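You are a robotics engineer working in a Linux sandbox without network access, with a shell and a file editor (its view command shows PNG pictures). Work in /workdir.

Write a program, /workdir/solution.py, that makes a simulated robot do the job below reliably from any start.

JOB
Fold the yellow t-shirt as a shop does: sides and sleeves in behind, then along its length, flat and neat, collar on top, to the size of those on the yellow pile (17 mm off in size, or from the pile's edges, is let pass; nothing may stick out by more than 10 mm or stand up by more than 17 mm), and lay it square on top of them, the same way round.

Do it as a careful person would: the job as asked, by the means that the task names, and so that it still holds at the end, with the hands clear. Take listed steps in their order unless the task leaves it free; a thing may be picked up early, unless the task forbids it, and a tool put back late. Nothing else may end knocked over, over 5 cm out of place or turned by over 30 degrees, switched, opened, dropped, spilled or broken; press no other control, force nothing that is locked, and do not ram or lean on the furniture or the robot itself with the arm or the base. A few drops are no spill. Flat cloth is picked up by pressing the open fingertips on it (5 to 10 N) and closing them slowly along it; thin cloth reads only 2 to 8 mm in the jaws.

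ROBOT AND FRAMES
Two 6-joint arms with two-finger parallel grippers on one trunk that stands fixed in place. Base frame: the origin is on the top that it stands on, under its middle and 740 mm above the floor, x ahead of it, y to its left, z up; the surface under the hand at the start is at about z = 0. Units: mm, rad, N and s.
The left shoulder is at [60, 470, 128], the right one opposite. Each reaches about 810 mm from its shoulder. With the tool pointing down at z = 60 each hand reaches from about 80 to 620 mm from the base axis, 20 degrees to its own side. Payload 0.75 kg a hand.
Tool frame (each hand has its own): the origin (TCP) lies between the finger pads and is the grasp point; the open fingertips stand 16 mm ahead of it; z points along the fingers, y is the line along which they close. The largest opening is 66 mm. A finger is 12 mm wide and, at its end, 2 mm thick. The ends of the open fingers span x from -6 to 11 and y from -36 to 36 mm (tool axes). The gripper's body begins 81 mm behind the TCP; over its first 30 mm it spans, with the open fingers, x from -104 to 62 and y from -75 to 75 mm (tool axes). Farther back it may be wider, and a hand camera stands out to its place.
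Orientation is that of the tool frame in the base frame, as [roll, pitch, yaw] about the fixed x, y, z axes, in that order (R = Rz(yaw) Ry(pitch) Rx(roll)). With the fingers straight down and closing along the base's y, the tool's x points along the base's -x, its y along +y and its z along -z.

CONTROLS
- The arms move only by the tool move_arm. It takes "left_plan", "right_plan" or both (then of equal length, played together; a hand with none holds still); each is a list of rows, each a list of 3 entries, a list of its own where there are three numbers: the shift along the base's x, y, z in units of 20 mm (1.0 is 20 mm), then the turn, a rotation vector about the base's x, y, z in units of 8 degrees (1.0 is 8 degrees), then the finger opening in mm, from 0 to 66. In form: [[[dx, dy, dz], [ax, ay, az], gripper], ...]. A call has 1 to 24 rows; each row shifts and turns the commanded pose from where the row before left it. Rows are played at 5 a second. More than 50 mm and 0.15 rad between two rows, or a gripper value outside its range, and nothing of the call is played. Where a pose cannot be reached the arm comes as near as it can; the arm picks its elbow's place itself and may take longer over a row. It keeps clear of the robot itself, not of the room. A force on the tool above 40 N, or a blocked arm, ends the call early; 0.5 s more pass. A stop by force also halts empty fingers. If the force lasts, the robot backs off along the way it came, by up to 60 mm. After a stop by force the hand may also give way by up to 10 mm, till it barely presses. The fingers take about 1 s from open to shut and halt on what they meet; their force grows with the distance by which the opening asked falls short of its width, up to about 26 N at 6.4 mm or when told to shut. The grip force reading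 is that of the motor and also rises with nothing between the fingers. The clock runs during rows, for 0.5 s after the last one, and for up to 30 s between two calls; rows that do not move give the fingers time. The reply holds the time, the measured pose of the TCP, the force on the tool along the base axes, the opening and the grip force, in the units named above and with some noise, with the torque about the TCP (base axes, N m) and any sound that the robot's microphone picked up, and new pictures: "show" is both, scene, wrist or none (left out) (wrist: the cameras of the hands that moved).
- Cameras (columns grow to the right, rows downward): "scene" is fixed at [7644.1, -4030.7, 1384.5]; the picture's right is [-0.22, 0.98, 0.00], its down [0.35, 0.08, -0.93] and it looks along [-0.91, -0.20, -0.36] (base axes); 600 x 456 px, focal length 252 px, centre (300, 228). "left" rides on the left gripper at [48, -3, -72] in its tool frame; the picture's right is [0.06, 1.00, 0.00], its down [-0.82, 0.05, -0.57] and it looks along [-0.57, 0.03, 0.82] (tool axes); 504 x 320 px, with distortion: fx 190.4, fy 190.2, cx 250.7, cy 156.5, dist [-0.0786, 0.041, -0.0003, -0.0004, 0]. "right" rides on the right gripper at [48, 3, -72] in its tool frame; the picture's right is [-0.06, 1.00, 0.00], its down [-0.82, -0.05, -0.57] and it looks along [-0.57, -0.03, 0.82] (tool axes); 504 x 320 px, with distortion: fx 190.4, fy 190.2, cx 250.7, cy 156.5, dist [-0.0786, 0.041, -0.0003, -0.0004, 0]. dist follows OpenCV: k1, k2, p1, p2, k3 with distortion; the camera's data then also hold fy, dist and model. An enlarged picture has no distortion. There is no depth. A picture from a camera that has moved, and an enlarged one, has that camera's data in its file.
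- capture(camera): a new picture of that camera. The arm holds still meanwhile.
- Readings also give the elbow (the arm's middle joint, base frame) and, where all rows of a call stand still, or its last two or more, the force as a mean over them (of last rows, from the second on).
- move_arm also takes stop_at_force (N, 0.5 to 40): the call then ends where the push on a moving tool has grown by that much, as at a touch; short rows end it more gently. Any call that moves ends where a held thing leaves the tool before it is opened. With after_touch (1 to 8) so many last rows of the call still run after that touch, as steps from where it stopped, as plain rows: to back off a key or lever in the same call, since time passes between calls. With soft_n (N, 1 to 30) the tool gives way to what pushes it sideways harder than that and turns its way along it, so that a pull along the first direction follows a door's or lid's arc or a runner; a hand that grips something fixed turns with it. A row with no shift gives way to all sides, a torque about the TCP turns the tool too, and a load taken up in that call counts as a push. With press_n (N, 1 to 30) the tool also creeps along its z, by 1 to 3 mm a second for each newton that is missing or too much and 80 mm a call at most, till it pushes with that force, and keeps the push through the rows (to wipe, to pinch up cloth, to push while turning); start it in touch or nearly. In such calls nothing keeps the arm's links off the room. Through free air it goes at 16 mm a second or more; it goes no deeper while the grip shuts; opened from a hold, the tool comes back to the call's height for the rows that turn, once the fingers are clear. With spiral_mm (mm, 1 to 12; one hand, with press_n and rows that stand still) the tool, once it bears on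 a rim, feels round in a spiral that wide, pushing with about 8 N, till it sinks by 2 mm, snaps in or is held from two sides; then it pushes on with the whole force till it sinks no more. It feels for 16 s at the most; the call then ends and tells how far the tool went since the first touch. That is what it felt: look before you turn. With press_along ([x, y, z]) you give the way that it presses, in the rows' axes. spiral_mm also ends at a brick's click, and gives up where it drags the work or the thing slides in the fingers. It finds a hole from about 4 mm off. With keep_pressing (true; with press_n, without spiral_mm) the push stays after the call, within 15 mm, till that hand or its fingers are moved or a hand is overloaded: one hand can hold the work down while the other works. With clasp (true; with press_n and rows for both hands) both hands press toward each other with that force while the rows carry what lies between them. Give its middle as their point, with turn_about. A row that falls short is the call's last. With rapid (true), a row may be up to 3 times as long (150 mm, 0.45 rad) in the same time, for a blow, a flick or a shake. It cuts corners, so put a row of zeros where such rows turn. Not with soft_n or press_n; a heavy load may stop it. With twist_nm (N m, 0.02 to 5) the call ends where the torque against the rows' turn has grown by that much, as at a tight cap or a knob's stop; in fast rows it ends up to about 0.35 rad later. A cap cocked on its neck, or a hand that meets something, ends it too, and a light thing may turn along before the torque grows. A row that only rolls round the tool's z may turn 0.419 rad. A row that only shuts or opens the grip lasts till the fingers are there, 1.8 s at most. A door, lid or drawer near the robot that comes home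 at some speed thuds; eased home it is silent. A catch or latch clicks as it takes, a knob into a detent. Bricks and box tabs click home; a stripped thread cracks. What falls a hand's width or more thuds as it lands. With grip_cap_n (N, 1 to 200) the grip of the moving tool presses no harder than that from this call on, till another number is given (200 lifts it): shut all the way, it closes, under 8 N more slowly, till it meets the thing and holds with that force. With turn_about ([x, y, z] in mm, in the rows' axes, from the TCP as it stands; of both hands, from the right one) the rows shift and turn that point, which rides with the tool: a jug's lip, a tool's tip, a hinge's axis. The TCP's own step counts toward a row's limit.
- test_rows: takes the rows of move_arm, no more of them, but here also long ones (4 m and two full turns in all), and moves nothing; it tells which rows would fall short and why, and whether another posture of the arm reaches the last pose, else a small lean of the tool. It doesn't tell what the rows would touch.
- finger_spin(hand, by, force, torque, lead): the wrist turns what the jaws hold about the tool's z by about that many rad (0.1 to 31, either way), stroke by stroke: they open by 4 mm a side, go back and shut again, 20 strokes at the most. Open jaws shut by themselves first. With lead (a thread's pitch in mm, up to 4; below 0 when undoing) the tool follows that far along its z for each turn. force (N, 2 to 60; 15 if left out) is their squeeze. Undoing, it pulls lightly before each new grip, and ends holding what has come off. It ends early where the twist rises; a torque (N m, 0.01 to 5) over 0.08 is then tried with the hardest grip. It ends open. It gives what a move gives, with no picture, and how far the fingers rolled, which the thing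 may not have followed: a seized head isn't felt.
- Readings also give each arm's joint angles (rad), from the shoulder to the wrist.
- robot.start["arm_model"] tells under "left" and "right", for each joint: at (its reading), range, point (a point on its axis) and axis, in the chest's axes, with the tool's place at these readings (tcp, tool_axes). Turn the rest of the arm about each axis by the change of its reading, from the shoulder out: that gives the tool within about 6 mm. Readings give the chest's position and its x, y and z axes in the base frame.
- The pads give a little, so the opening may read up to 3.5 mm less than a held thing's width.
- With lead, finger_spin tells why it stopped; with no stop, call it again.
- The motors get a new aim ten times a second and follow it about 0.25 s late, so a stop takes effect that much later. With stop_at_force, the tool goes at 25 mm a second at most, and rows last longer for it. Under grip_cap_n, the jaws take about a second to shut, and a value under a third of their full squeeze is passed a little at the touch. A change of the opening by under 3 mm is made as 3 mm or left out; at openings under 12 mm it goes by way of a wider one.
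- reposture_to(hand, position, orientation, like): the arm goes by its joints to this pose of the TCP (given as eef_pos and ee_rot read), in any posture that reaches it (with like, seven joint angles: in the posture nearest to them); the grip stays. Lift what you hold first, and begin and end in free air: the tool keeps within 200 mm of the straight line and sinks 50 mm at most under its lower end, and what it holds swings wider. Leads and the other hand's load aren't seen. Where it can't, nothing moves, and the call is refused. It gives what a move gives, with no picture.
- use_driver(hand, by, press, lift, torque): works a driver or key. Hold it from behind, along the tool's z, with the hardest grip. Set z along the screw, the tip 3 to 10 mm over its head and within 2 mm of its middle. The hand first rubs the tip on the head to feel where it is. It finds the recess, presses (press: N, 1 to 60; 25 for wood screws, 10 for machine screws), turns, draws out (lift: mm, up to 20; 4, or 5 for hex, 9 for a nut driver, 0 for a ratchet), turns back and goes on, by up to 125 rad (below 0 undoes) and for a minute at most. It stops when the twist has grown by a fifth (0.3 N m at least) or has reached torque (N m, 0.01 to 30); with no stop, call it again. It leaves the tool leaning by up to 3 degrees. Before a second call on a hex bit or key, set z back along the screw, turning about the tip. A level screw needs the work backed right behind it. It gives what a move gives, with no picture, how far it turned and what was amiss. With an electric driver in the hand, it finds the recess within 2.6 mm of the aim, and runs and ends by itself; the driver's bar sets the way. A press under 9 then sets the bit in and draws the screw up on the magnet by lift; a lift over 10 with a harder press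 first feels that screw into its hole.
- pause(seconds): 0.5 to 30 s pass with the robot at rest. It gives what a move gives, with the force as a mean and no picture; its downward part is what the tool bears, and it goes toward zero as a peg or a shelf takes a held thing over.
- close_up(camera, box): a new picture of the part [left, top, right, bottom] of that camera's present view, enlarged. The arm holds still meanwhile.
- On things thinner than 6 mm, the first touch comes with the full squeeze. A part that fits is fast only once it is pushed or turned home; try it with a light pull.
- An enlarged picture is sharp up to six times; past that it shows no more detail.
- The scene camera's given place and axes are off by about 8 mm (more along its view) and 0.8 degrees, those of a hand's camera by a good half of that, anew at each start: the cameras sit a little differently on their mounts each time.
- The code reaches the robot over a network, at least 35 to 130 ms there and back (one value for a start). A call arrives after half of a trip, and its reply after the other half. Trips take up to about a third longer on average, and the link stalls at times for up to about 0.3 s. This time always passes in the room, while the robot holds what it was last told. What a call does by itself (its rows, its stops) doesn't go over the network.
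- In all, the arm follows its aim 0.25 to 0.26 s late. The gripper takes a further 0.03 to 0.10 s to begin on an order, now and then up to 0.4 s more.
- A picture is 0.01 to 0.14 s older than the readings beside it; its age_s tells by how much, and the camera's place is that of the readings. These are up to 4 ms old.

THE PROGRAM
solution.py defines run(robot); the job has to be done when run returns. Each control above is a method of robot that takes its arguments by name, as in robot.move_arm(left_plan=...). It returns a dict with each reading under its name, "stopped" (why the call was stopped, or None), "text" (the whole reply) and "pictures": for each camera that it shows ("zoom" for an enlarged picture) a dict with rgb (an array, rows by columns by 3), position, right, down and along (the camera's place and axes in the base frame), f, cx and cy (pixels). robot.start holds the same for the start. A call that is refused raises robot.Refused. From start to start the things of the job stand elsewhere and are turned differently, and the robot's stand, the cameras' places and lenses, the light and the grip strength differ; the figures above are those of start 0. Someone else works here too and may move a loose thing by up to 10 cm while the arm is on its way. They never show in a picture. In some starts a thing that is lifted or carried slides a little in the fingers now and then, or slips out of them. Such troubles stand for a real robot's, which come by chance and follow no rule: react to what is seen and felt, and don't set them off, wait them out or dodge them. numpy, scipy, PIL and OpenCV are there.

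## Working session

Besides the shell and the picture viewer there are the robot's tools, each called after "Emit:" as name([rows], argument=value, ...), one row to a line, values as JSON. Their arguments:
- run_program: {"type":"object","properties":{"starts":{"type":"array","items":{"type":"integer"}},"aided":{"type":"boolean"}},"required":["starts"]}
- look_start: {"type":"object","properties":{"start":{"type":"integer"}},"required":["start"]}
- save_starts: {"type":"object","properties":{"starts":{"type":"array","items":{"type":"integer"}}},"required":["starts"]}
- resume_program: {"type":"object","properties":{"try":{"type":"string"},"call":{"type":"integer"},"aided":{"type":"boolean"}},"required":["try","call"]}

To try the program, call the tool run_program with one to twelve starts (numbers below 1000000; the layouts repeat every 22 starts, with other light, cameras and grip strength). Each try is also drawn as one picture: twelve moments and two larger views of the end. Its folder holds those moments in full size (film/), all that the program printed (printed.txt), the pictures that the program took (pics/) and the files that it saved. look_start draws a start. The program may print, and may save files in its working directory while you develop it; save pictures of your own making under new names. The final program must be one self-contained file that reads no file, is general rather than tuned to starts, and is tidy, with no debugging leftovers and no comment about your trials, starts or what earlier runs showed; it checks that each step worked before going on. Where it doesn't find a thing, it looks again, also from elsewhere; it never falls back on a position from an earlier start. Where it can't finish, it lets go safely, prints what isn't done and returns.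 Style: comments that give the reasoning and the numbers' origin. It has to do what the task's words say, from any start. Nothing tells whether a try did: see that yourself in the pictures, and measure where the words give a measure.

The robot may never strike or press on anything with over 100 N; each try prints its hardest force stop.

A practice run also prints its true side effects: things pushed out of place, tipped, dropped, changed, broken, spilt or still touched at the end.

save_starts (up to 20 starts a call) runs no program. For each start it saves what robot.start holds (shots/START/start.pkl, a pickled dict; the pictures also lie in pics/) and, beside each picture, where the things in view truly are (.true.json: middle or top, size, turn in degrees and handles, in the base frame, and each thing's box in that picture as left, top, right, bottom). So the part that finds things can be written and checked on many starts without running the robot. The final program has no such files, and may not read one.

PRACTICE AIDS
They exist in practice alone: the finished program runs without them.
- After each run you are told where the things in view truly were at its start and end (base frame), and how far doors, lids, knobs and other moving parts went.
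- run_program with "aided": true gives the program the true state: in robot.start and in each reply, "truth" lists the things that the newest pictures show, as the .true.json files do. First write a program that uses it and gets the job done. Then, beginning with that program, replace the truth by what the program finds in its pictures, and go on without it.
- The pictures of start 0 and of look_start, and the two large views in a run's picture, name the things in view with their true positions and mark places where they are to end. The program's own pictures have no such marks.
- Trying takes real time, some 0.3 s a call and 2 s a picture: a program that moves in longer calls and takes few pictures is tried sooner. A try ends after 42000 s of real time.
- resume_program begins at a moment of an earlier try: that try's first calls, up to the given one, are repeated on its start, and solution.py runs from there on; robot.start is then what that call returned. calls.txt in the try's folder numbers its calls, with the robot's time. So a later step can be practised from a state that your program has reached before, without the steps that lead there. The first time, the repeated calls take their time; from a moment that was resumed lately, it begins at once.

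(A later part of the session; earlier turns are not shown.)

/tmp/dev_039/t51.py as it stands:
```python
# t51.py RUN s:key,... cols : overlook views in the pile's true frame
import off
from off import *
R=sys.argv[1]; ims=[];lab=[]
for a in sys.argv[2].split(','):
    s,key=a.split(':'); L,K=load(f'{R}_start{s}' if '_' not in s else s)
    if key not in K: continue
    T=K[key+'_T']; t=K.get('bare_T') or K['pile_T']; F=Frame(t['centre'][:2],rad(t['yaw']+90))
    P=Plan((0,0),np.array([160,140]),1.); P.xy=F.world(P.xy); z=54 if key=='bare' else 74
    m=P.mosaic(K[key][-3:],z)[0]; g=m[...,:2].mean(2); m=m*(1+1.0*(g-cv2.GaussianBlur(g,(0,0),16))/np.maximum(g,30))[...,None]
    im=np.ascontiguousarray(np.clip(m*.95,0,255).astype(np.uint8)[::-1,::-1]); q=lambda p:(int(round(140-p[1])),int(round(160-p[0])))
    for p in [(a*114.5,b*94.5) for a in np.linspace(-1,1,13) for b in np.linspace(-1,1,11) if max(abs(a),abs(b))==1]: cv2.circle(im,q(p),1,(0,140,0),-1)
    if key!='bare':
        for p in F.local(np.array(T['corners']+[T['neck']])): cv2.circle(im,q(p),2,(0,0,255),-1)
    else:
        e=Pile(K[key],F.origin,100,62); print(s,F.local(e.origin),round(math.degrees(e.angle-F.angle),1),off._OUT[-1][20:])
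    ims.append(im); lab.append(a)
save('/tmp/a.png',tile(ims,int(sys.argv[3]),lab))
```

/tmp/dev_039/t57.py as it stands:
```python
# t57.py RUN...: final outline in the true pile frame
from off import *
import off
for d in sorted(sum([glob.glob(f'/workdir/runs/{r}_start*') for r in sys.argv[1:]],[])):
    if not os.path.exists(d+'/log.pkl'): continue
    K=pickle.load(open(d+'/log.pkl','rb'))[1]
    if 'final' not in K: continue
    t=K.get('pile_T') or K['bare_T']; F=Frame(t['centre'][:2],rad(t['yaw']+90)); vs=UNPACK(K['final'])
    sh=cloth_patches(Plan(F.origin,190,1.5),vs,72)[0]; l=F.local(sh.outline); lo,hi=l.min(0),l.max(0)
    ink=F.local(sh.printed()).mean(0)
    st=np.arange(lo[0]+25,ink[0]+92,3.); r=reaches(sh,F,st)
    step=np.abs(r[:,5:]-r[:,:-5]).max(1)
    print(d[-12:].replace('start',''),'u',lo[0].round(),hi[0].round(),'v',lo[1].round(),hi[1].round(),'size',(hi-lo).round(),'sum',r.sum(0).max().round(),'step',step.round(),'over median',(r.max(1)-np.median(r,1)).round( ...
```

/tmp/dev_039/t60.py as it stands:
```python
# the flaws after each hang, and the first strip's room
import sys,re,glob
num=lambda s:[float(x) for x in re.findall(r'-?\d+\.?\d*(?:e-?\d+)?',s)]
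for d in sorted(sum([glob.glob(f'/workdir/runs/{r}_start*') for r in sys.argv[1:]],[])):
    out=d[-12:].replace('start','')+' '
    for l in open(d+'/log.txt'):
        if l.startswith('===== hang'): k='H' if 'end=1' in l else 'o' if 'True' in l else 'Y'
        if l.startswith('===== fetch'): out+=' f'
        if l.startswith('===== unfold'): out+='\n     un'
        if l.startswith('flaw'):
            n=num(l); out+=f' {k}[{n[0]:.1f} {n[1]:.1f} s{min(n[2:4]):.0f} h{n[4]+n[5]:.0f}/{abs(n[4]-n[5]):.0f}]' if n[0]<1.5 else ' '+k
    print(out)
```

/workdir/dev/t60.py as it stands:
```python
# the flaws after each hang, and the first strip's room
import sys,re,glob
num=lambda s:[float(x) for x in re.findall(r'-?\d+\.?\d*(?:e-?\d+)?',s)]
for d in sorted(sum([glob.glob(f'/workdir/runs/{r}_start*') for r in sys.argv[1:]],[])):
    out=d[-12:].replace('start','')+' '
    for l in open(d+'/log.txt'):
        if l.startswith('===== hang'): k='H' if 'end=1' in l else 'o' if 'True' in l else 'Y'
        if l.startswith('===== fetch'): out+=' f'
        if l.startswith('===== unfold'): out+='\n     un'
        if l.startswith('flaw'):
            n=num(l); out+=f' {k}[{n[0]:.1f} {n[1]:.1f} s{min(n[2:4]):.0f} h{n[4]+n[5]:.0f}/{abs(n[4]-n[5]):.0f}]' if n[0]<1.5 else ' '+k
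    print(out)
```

```bash
cd /workdir/dev; python3 t57.py 040; python3 t59.py 040; python3 t60.py 040 | sed -E 's/\[[^]]*\]//g' | cut -c1-200; for d in ../runs/040_start*; do echo "$(basename $d) $(grep -E '^laid|^lies tug|===== pat|===== unfold|^packet|===== draw|===== length|===== stack|===== fetch' $d/log.txt | sed -E 's/laid top ([0-9.]+).*/T\1/; s/lies tug [a-z]+ (\[[^]]*\] \[[^]]*\]).*/tug\1/; s/===== (pat|draw|length|stack|fetch).*/\1/; s/===== unfold.*/|/; s/packet \[[^]]*\] [-0-9.]+ [0-9]+ (\[[^]]*\]).*/P\1/' | tr '\n' ' ' | tr -s ' ')"; done | cut -c1-330; python3 t51.py 040 435:final,457:final,479:final,501:final,422:final,444:final,419:final,420:final,421:final,423:final,425:final,426:final,435:lie0,457:lie0,479:lie0,501:lie0,420:lie0,420:lie2 6
```

```text
040_419 u -120.0 109.0 v -97.0 90.0 size [229. 187.] sum 184.0 step [3. 7.] over median [1. 6.] ink [-12.  -4.] top 32.0
040_420 u -112.0 121.0 v -98.0 90.0 size [233. 187.] sum 187.0 step [3. 3.] over median [1. 2.] ink [-6. -3.] top 33.0
040_421 u -114.0 117.0 v -104.0 99.0 size [230. 203.] sum 198.0 step [7. 5.] over median [ 1. 12.] ink [-6.  6.] top 34.0
040_422 u -119.0 118.0 v -97.0 104.0 size [237. 200.] sum 200.0 step [6. 2.] over median [6. 3.] ink [-8. -6.] top 32.0
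040_423 u -112.0 128.0 v -96.0 85.0 size [240. 181.] sum 180.0 step [3. 3.] over median [2. 2.] ink [ -0. -11.] top 32.0
040_425 u -115.0 126.0 v -99.0 96.0 size [241. 195.] sum 195.0 step [4. 3.] over median [3. 2.] ink [-8. -8.] top 37.0
040_426 u -114.0 126.0 v -97.0 102.0 size [240. 199.] sum 198.0 step [3. 2.] over median [2. 2.] ink [-8. -8.] top 33.0
040_435 u -114.0 121.0 v -107.0 93.0 size [235. 200.] sum 199.0 step [3. 6.] over median [6. 1.] ink [-18. -16.] top 28.0
040_444 u -118.0 104.0 v -90.0 100.0 size [222. 190.] sum 189.0 step [4. 2.] over median [5. 2.] ink [-25.   8.] top 32.0
040_457 u -129.0 118.0 v -101.0 100.0 size [248. 201.] sum 199.0 step [6. 3.] over median [4. 3.] ink [-15.  -4.] top 31.0
040_479 u -115.0 119.0 v -104.0 94.0 size [234. 198.] sum 197.0 step [3. 5.] over median [2. 6.] ink [-11.  -5.] top 34.0
040_501 u -132.0 110.0 v -105.0 93.0 size [242. 198.] sum 192.0 step [6. 6.] over median [ 1. 13.] ink [-29.  11.] top 33.0
040_419 skew -2.0 -4.0 ink -12.0 -0.0 ends -118.0 113.0 w [177. 178. 185. 188.] was [179. 176. 174. 172. 178.] pile err [-2.2 -1.8 -0.8]
040_420 skew 3.0 7.0 ink -1.0 12.0 ends -104.0 117.0 w [188. 199. 203. 198.] was [198. 192. 188. 182. 174.] pile err [ 0.8 -0.3  1. ]
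040_420 skew -5.0 -3.0 ink -5.0 -2.0 ends -109.0 120.0 w [180. 185. 182. 181.] was [187. 187. 183. 177. 169.] pile err [ 0.8 -0.7  1. ]
040_421 skew -8.0 4.0 ink -6.0 3.0 ends -110.0 117.0 w [195. 188. 191. 189.] was [194. 188. 189. 185. 175.] pile err [ 6.  -2.3 -0.2]
040_422 skew 0.0 4.0 ink -6.0 -5.0 ends -119.0 118.0 w [182. 181. 192. 190.] was [189. 185. 183. 189. 188.] pile err [-2.5  1.1  0.1]
040_423 skew -3.0 -3.0 ink -0.0 -9.0 ends -112.0 129.0 w [168. 176. 174. 179.] was [182. 181. 181. 177. 175.] pile err [3.4 0.1 0.5]
040_425 skew -2.0 -1.0 ink -4.0 -5.0 ends -110.0 127.0 w [189. 187. 192. 192.] was [192. 185. 183. 183. 182.] pile err [ 4.6  1.8 -0.2]
040_426 skew 2.0 5.0 ink -8.0 -6.0 ends -112.0 126.0 w [189. 192. 195. 194.] was [195. 193. 189. 185. 180.] pile err [ 0.8  0.8 -0.3]
040_435 skew -5.0 -7.0 ink -15.0 -12.0 ends -114.0 123.0 w [179. 189. 198. 198.] was [176. 181. 183. 187. 187.] pile err [-0.2 -0.6  0.5]
040_444 skew -0.0 7.0 ink -23.0 8.0 ends -114.0 102.0 w [174. 175. 184. 190.] was [179. 177. 178. 179. 180.] pile err [-4.   2.2  0.5]
040_457 skew -8.0 -13.0 ink -16.0 -13.0 ends -128.0 113.0 w [177. 183. 190. 193.] was [166. 174. 176. 182. 172.] pile err [-3.5 -0.6  0.5]
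040_479 skew -3.0 -5.0 ink -11.0 5.0 ends -118.0 118.0 w [189. 197. 199. 206.] was [186. 188. 183. 189. 181.] pile err [-1.6 -1.   0.8]
040_479 skew -4.0 -5.0 ink -11.0 -5.0 ends -115.0 119.0 w [174. 184. 193. 196.] was [167. 171. 180. 185. 179.] pile err [-1.6 -0.6  0.8]
040_501 skew 0.0 -9.0 ink -34.0 5.0 ends -131.0 102.0 w [163. 176. 183. 190.] was [159. 167. 176. 174. 166.] pile err [ 0.5 -0.8  0.2]
[  -2.5   -1.5  -10.7   -1.8 -115.3  117.3  180.2  185.   190.1  191.8    0.1   -0.2    0.3]
[3.3 5.9 8.7 7.2 6.9 7.8 8.7 7.3 7.4 6.8 2.9 1.2 0.5]
040_419  o H Y Y H Y H Y H o H H Y Y H
040_420  o H Y H Y
     un H Y Y H Y
040_421  o H Y
040_422  o H
040_423  o H Y H Y H
040_425  o H Y
040_426  o H Y H Y
040_435  f f o Y H H H Y Y H Y
040_444  o H Y H
040_457  f f f f o Y H Y Y H H H H H H H Y H Y H
040_479  f f f o Y Y H
     un o H Y Y Y H Y H
040_501  f f f o Y H H H o H H H H H Y H
040_start419 length P[227. 183.] stack T97.0 pat T94.0 
040_start420 length P[224. 199.] stack T101.0 pat T95.0 | length P[224. 192.] stack T103.0 pat T95.0 
040_start421 length P[228. 196.] stack T99.0 pat T96.0 
040_start422 length P[228. 195.] stack T101.0 pat T94.0 
040_start423 length P[225. 187.] stack T100.0 pat T94.0 
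040_start425 length P[230. 192.] stack T106.0 pat T99.0 
040_start426 length P[227. 199.] stack T99.0 pat T95.0 
040_start435 fetch fetch length P[227. 196.] stack draw draw draw draw P[240. 191.] stack T96.0 pat T90.0 
040_start444 length P[221. 186.] stack T100.0 pat T94.0 
040_start457 fetch fetch fetch fetch length P[221. 183.] stack draw P[244. 184.] stack T97.0 tug[52. 75.] [-1. 17.] T98.0 pat T93.0 
040_start479 fetch fetch fetch length P[225. 190.] stack draw P[241. 194.] stack T96.0 pat T90.0 | length P[223. 189.] stack draw P[242. 190.] stack T96.0 pat 
040_start501 fetch fetch fetch length P[217. 190.] stack draw P[239. 180.] stack T98.0 tug[52. 81.] [ 7. 10.] tug[26. 81.] [ 7. 10.] T99.0 pat T95.0 
```

View /tmp/a.png

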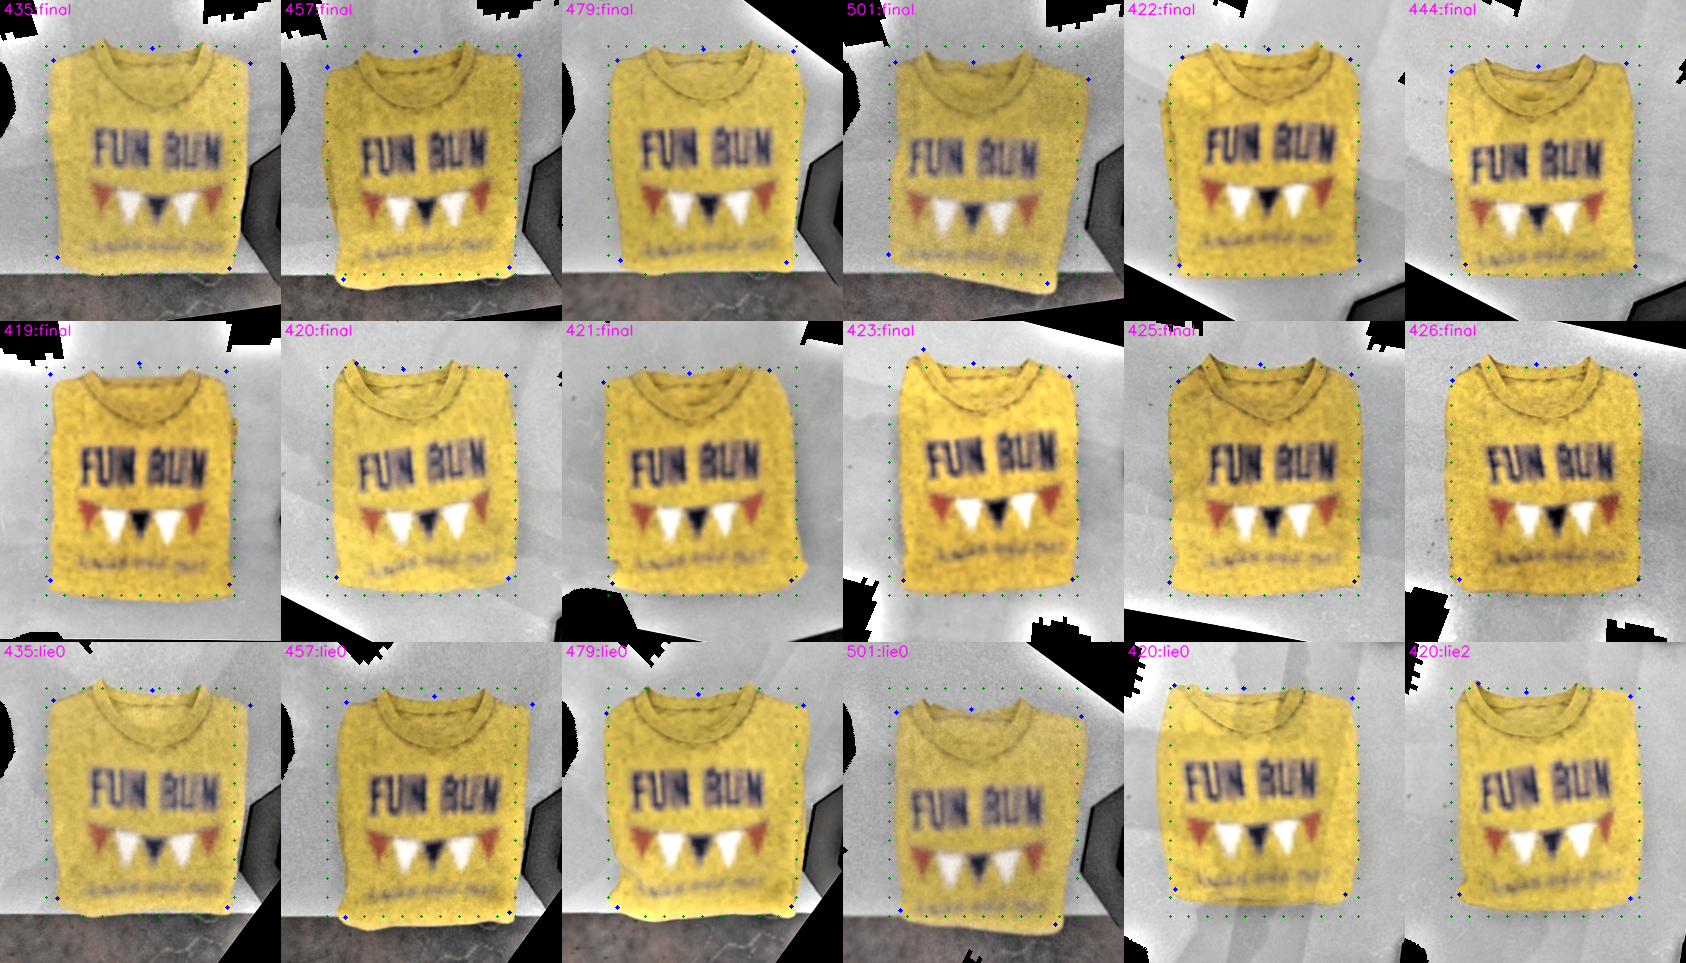

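```bash
cd /workdir/dev; wc -l p*.py x.py; cat build.sh; cat x.py; cat p0_dev.py
```

```text
    55 p0_dev.py
   631 p1_core.py
   183 p2_see.py
   124 p3_shape.py
   217 p4_table.py
   285 p5_hands.py
   286 p6_spread.py
   242 p7_fold.py
   283 p8_stack.py
    31 x.py
  2337 total
#!/bin/bash
cd /workdir/dev; cat p0_dev.py p[1-8]_*.py "$@" > ../solution.py; python3 -m py_compile ../solution.py; rm -rf ../__pycache__
PILES = [[167.0, -211.0, 31.0], [197.0, -209.0, -19.0], [255.0, -171.0, 8.0], [175.0, -168.0, -8.0], [222.0, -191.0, 23.0], [197.0, -212.0, -34.0], [203.0, -176.0, -13.0], [226.0, -151.0, -9.0], [239.0, -199.0, -36.0], [125.0, -231.0, -7.0], [201.0, -210.0, -6.0], [165.0, -272.0, -12.0], [84.0, -222.0, 8.0], [229.0, -265.0, -28.0], [127.0, -186.0, 18.0], [40.0, -208.0, 24.0], [253.0, -103.0, -13.0], [38.0, 229.0, -170.0], [251.0, -228.0, 29.0], [123.0, -232.0, 3.0], [252.0, -115.0, -33.0], [-15.0, -245.0, 14.0]]
def PICK(pile):
    n = int(np.argmin([np.linalg.norm(pile.origin - p[:2]) + 150 * abs(wrap(pile.angle - rad(p[2]))) for p in PILES]))
    V.update(VARIANTS.get(n, {})); NOTE("layout", n, "variant", V)
def FAIL(what):
    if V.get("fail") == what: del V["fail"]; raise Trouble("as a test")
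def LAID(table, views):
    A = table.arms; t = TRUTH(A); p = TRUTH(A, "folded yellow t-shirt"); p = p if p and p["centre"][2] > 45 else _KEEP.get("bare_T")
    k = sum(x.startswith("lie") and "_" not in x for x in _KEEP)
    for name in (f"lie{k}", "final"): KEEP(name, views); KEEP(name + "_T", t)
    KEEP("pile_T", p)
    if t and p:
        F = Frame(p["centre"][:2], rad(p["yaw"] + 90))
        NOTE("laid", "top", t["top_z"], "local", F.local(np.array(t["corners"])).round().tolist(), "own", F.local(np.array(t["own_corners"])).round().tolist(), "neck", F.local(np.array(t["neck"])).round())
def UPSET(table, shirt, yoke):
    how = V.pop("upset", None); arms = table.arms
    if not how: return shirt, yoke
    frame = table.work_place(); NOTE("TROUBLE upset", how)
    hold = holds(arms, shirt, frame, 1, 0, 17)[0]
    if how == "rope": seize(arms, hold.points["right"], 0, frame.angle); trail(arms, frame)
    else: hold.end = -1; hold.within_reach(); hang_and_lay(table, frame, hold)
    if how == "reverse":
        shirt = table.find_shirt(frame.shirt_spots(), 5)
        for k in range(2):
            inner = shirt.plan.xy[shirt.depth > 17]; local = Frame((0, 0), frame.angle - math.pi / 2).local(inner)
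            hold = Hold(arms, frame, {h: inner[np.argmax(local @ (1, 0.8 * s))] for h, s in sides_of(frame).items()}, 1, frame.angle - math.pi / 2)
            if hold.within_reach(): hang_and_lay(table, frame, hold)
            if k == 0: shirt = table.find_shirt(frame.shirt_spots(), 5)
    NOTE("TROUBLE upset done")
    return spread(table, table.find_shirt(frame.shirt_spots(), 5))
VARIANTS = {}
import pickle, time
V = {}; _LOG = []; _T0 = time.time(); _OUT = []
def NOTE(*a):
    import numpy as np
    with np.printoptions(suppress=True, linewidth=200, precision=2):
        _OUT.append(" ".join(str(x) for x in a))
def TRACE(arms, control, arguments, reply):
    import numpy as np
    r = arms.reading
    _LOG.append((control, {k: v for k, v in arguments.items()}, {k: v for k, v in reply.items() if k != "pictures"}))
    if control in ("capture", "close_up"): return
    s = f"#{len(_LOG)} t={r['time_s']} wall={time.time()-_T0:.0f} " + ",".join(k for k in arguments if "plan" not in k)
    for h in ("left", "right"):
        if h + "_plan" in arguments:
            s += f" |{h[0]} n={len(arguments[h+'_plan'])} {arms.tip(h).round(1)} e={(arms.read_pose(h)[0]-forward(h,arms.goal[h])[0]).round(0)} w={r[h+'_width']} Fz={r[h+'_wrist_force'][2]}"
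    if reply.get("stopped"): s += " STOPPED " + str(reply["stopped"])[:70]
    s += "".join(" SHORT " + str(v) for k, v in reply.items() if "out of reach" in k)
    NOTE(s)
_KEEP = {}
def KEEP(name, x): _KEEP[name] = PACK(x)
def MORE(name, x): _KEEP.setdefault(name, []).append(PACK(x))
def SHOW(name, rgb):
    import cv2, numpy as np
    cv2.imwrite(f"v_{name}.jpg", np.ascontiguousarray(np.clip(rgb, 0, 255).astype(np.uint8)[..., ::-1]), [1, 93])
def PACK(x):
    if isinstance(x, (list, tuple)): return [PACK(y) for y in x]
    if isinstance(x, dict): return {k: PACK(v) for k, v in x.items()}
    if type(x).__name__ == "View": return {"__view__": {**x.__dict__, "unhidden": None, "layers": None, "rgb": cv2.imencode(".jpg", x.rgb[..., ::-1], [1, 97, cv2.IMWRITE_JPEG_SAMPLING_FACTOR, cv2.IMWRITE_JPEG_SAMPLING_FACTOR_444])[1]}}
    return x
def DUMP():
    open("log.txt", "w").write("\n".join(_OUT) + "\n")
    pickle.dump((_LOG, PACK(_KEEP)), open("log.pkl", "wb"))
def TRUTH(arms, name="yellow t-shirt"):
    for c, a, r in _LOG[::-1]:
        t = [x for x in r.get("truth") or [] if x["name"] == name]
        if t: return max(t, key=lambda x: x["centre"][2])
def CHECK(arms, paths):
    import numpy as np
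    n = len(next(iter(paths.values())))
    J = [{h: paths[h][i] if h in paths else arms.joints(h) for h in HANDS} for i in range(n)]
    g = min(arm_gap(j) for j in J); p = min(pole_gap(h, j[h]) for j in J for h in paths); t = max(arms.intrusion(h, j[h]) for j in J for h in paths)
    m = min(min((j[h] - Q_MIN).min(), (Q_MAX - j[h]).min()) for j in J for h in paths)
    if g < 15 or p < 8 or t > 5 or m < -.03: NOTE(f"TIGHT arms {g:.0f} pole {p:.0f} intrusion {t:.0f} joints {m:.2f}", *[f"{i}/{n}{h[0]}{fingertips(h, j[h]).round()}p{pole_gap(h, j[h]):.0f}i{arms.intrusion(h, j[h]):.0f}" for i, j in enumerate(J) for h in paths if pole_gap(h, j[h]) < 8 or arms.intrusion(h, j[h]) > 15][:8])
def PEEK(arms, hands, what):
    if V.get("peek"): [MORE("peek", [what, len(_LOG), arms.view(h, (126, 90, 378, 250))]) for h in hands]
def FAKE(table, frame, what):
    if type(table.arms.robot).__name__ == "Fake": table.arms.robot.show(frame, what)
_STAGE = ["start"]
def STAGE(name):
    _STAGE[0] = name; NOTE("=====", name, "call", len(_LOG))
    if max(l[2].get("time_s", 0) for l in _LOG) > V.get("limit", 1200): raise RuntimeError("limit")
def SEEN(arms, views, shape, z):
    t = TRUTH(arms)
    MORE("seen", dict(stage=_STAGE[0], call=len(_LOG), views=list(views), z=z, T=t, outline=shape.outline[::3]))
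    NOTE("seen", len(_KEEP["seen"]) - 1, _STAGE[0], "area", round(shape.area), "centre", shape.centre, *(["open", t["lies_open"], "top", t["top_z"], t["own_corners"], t["neck"]] if t else []))
```

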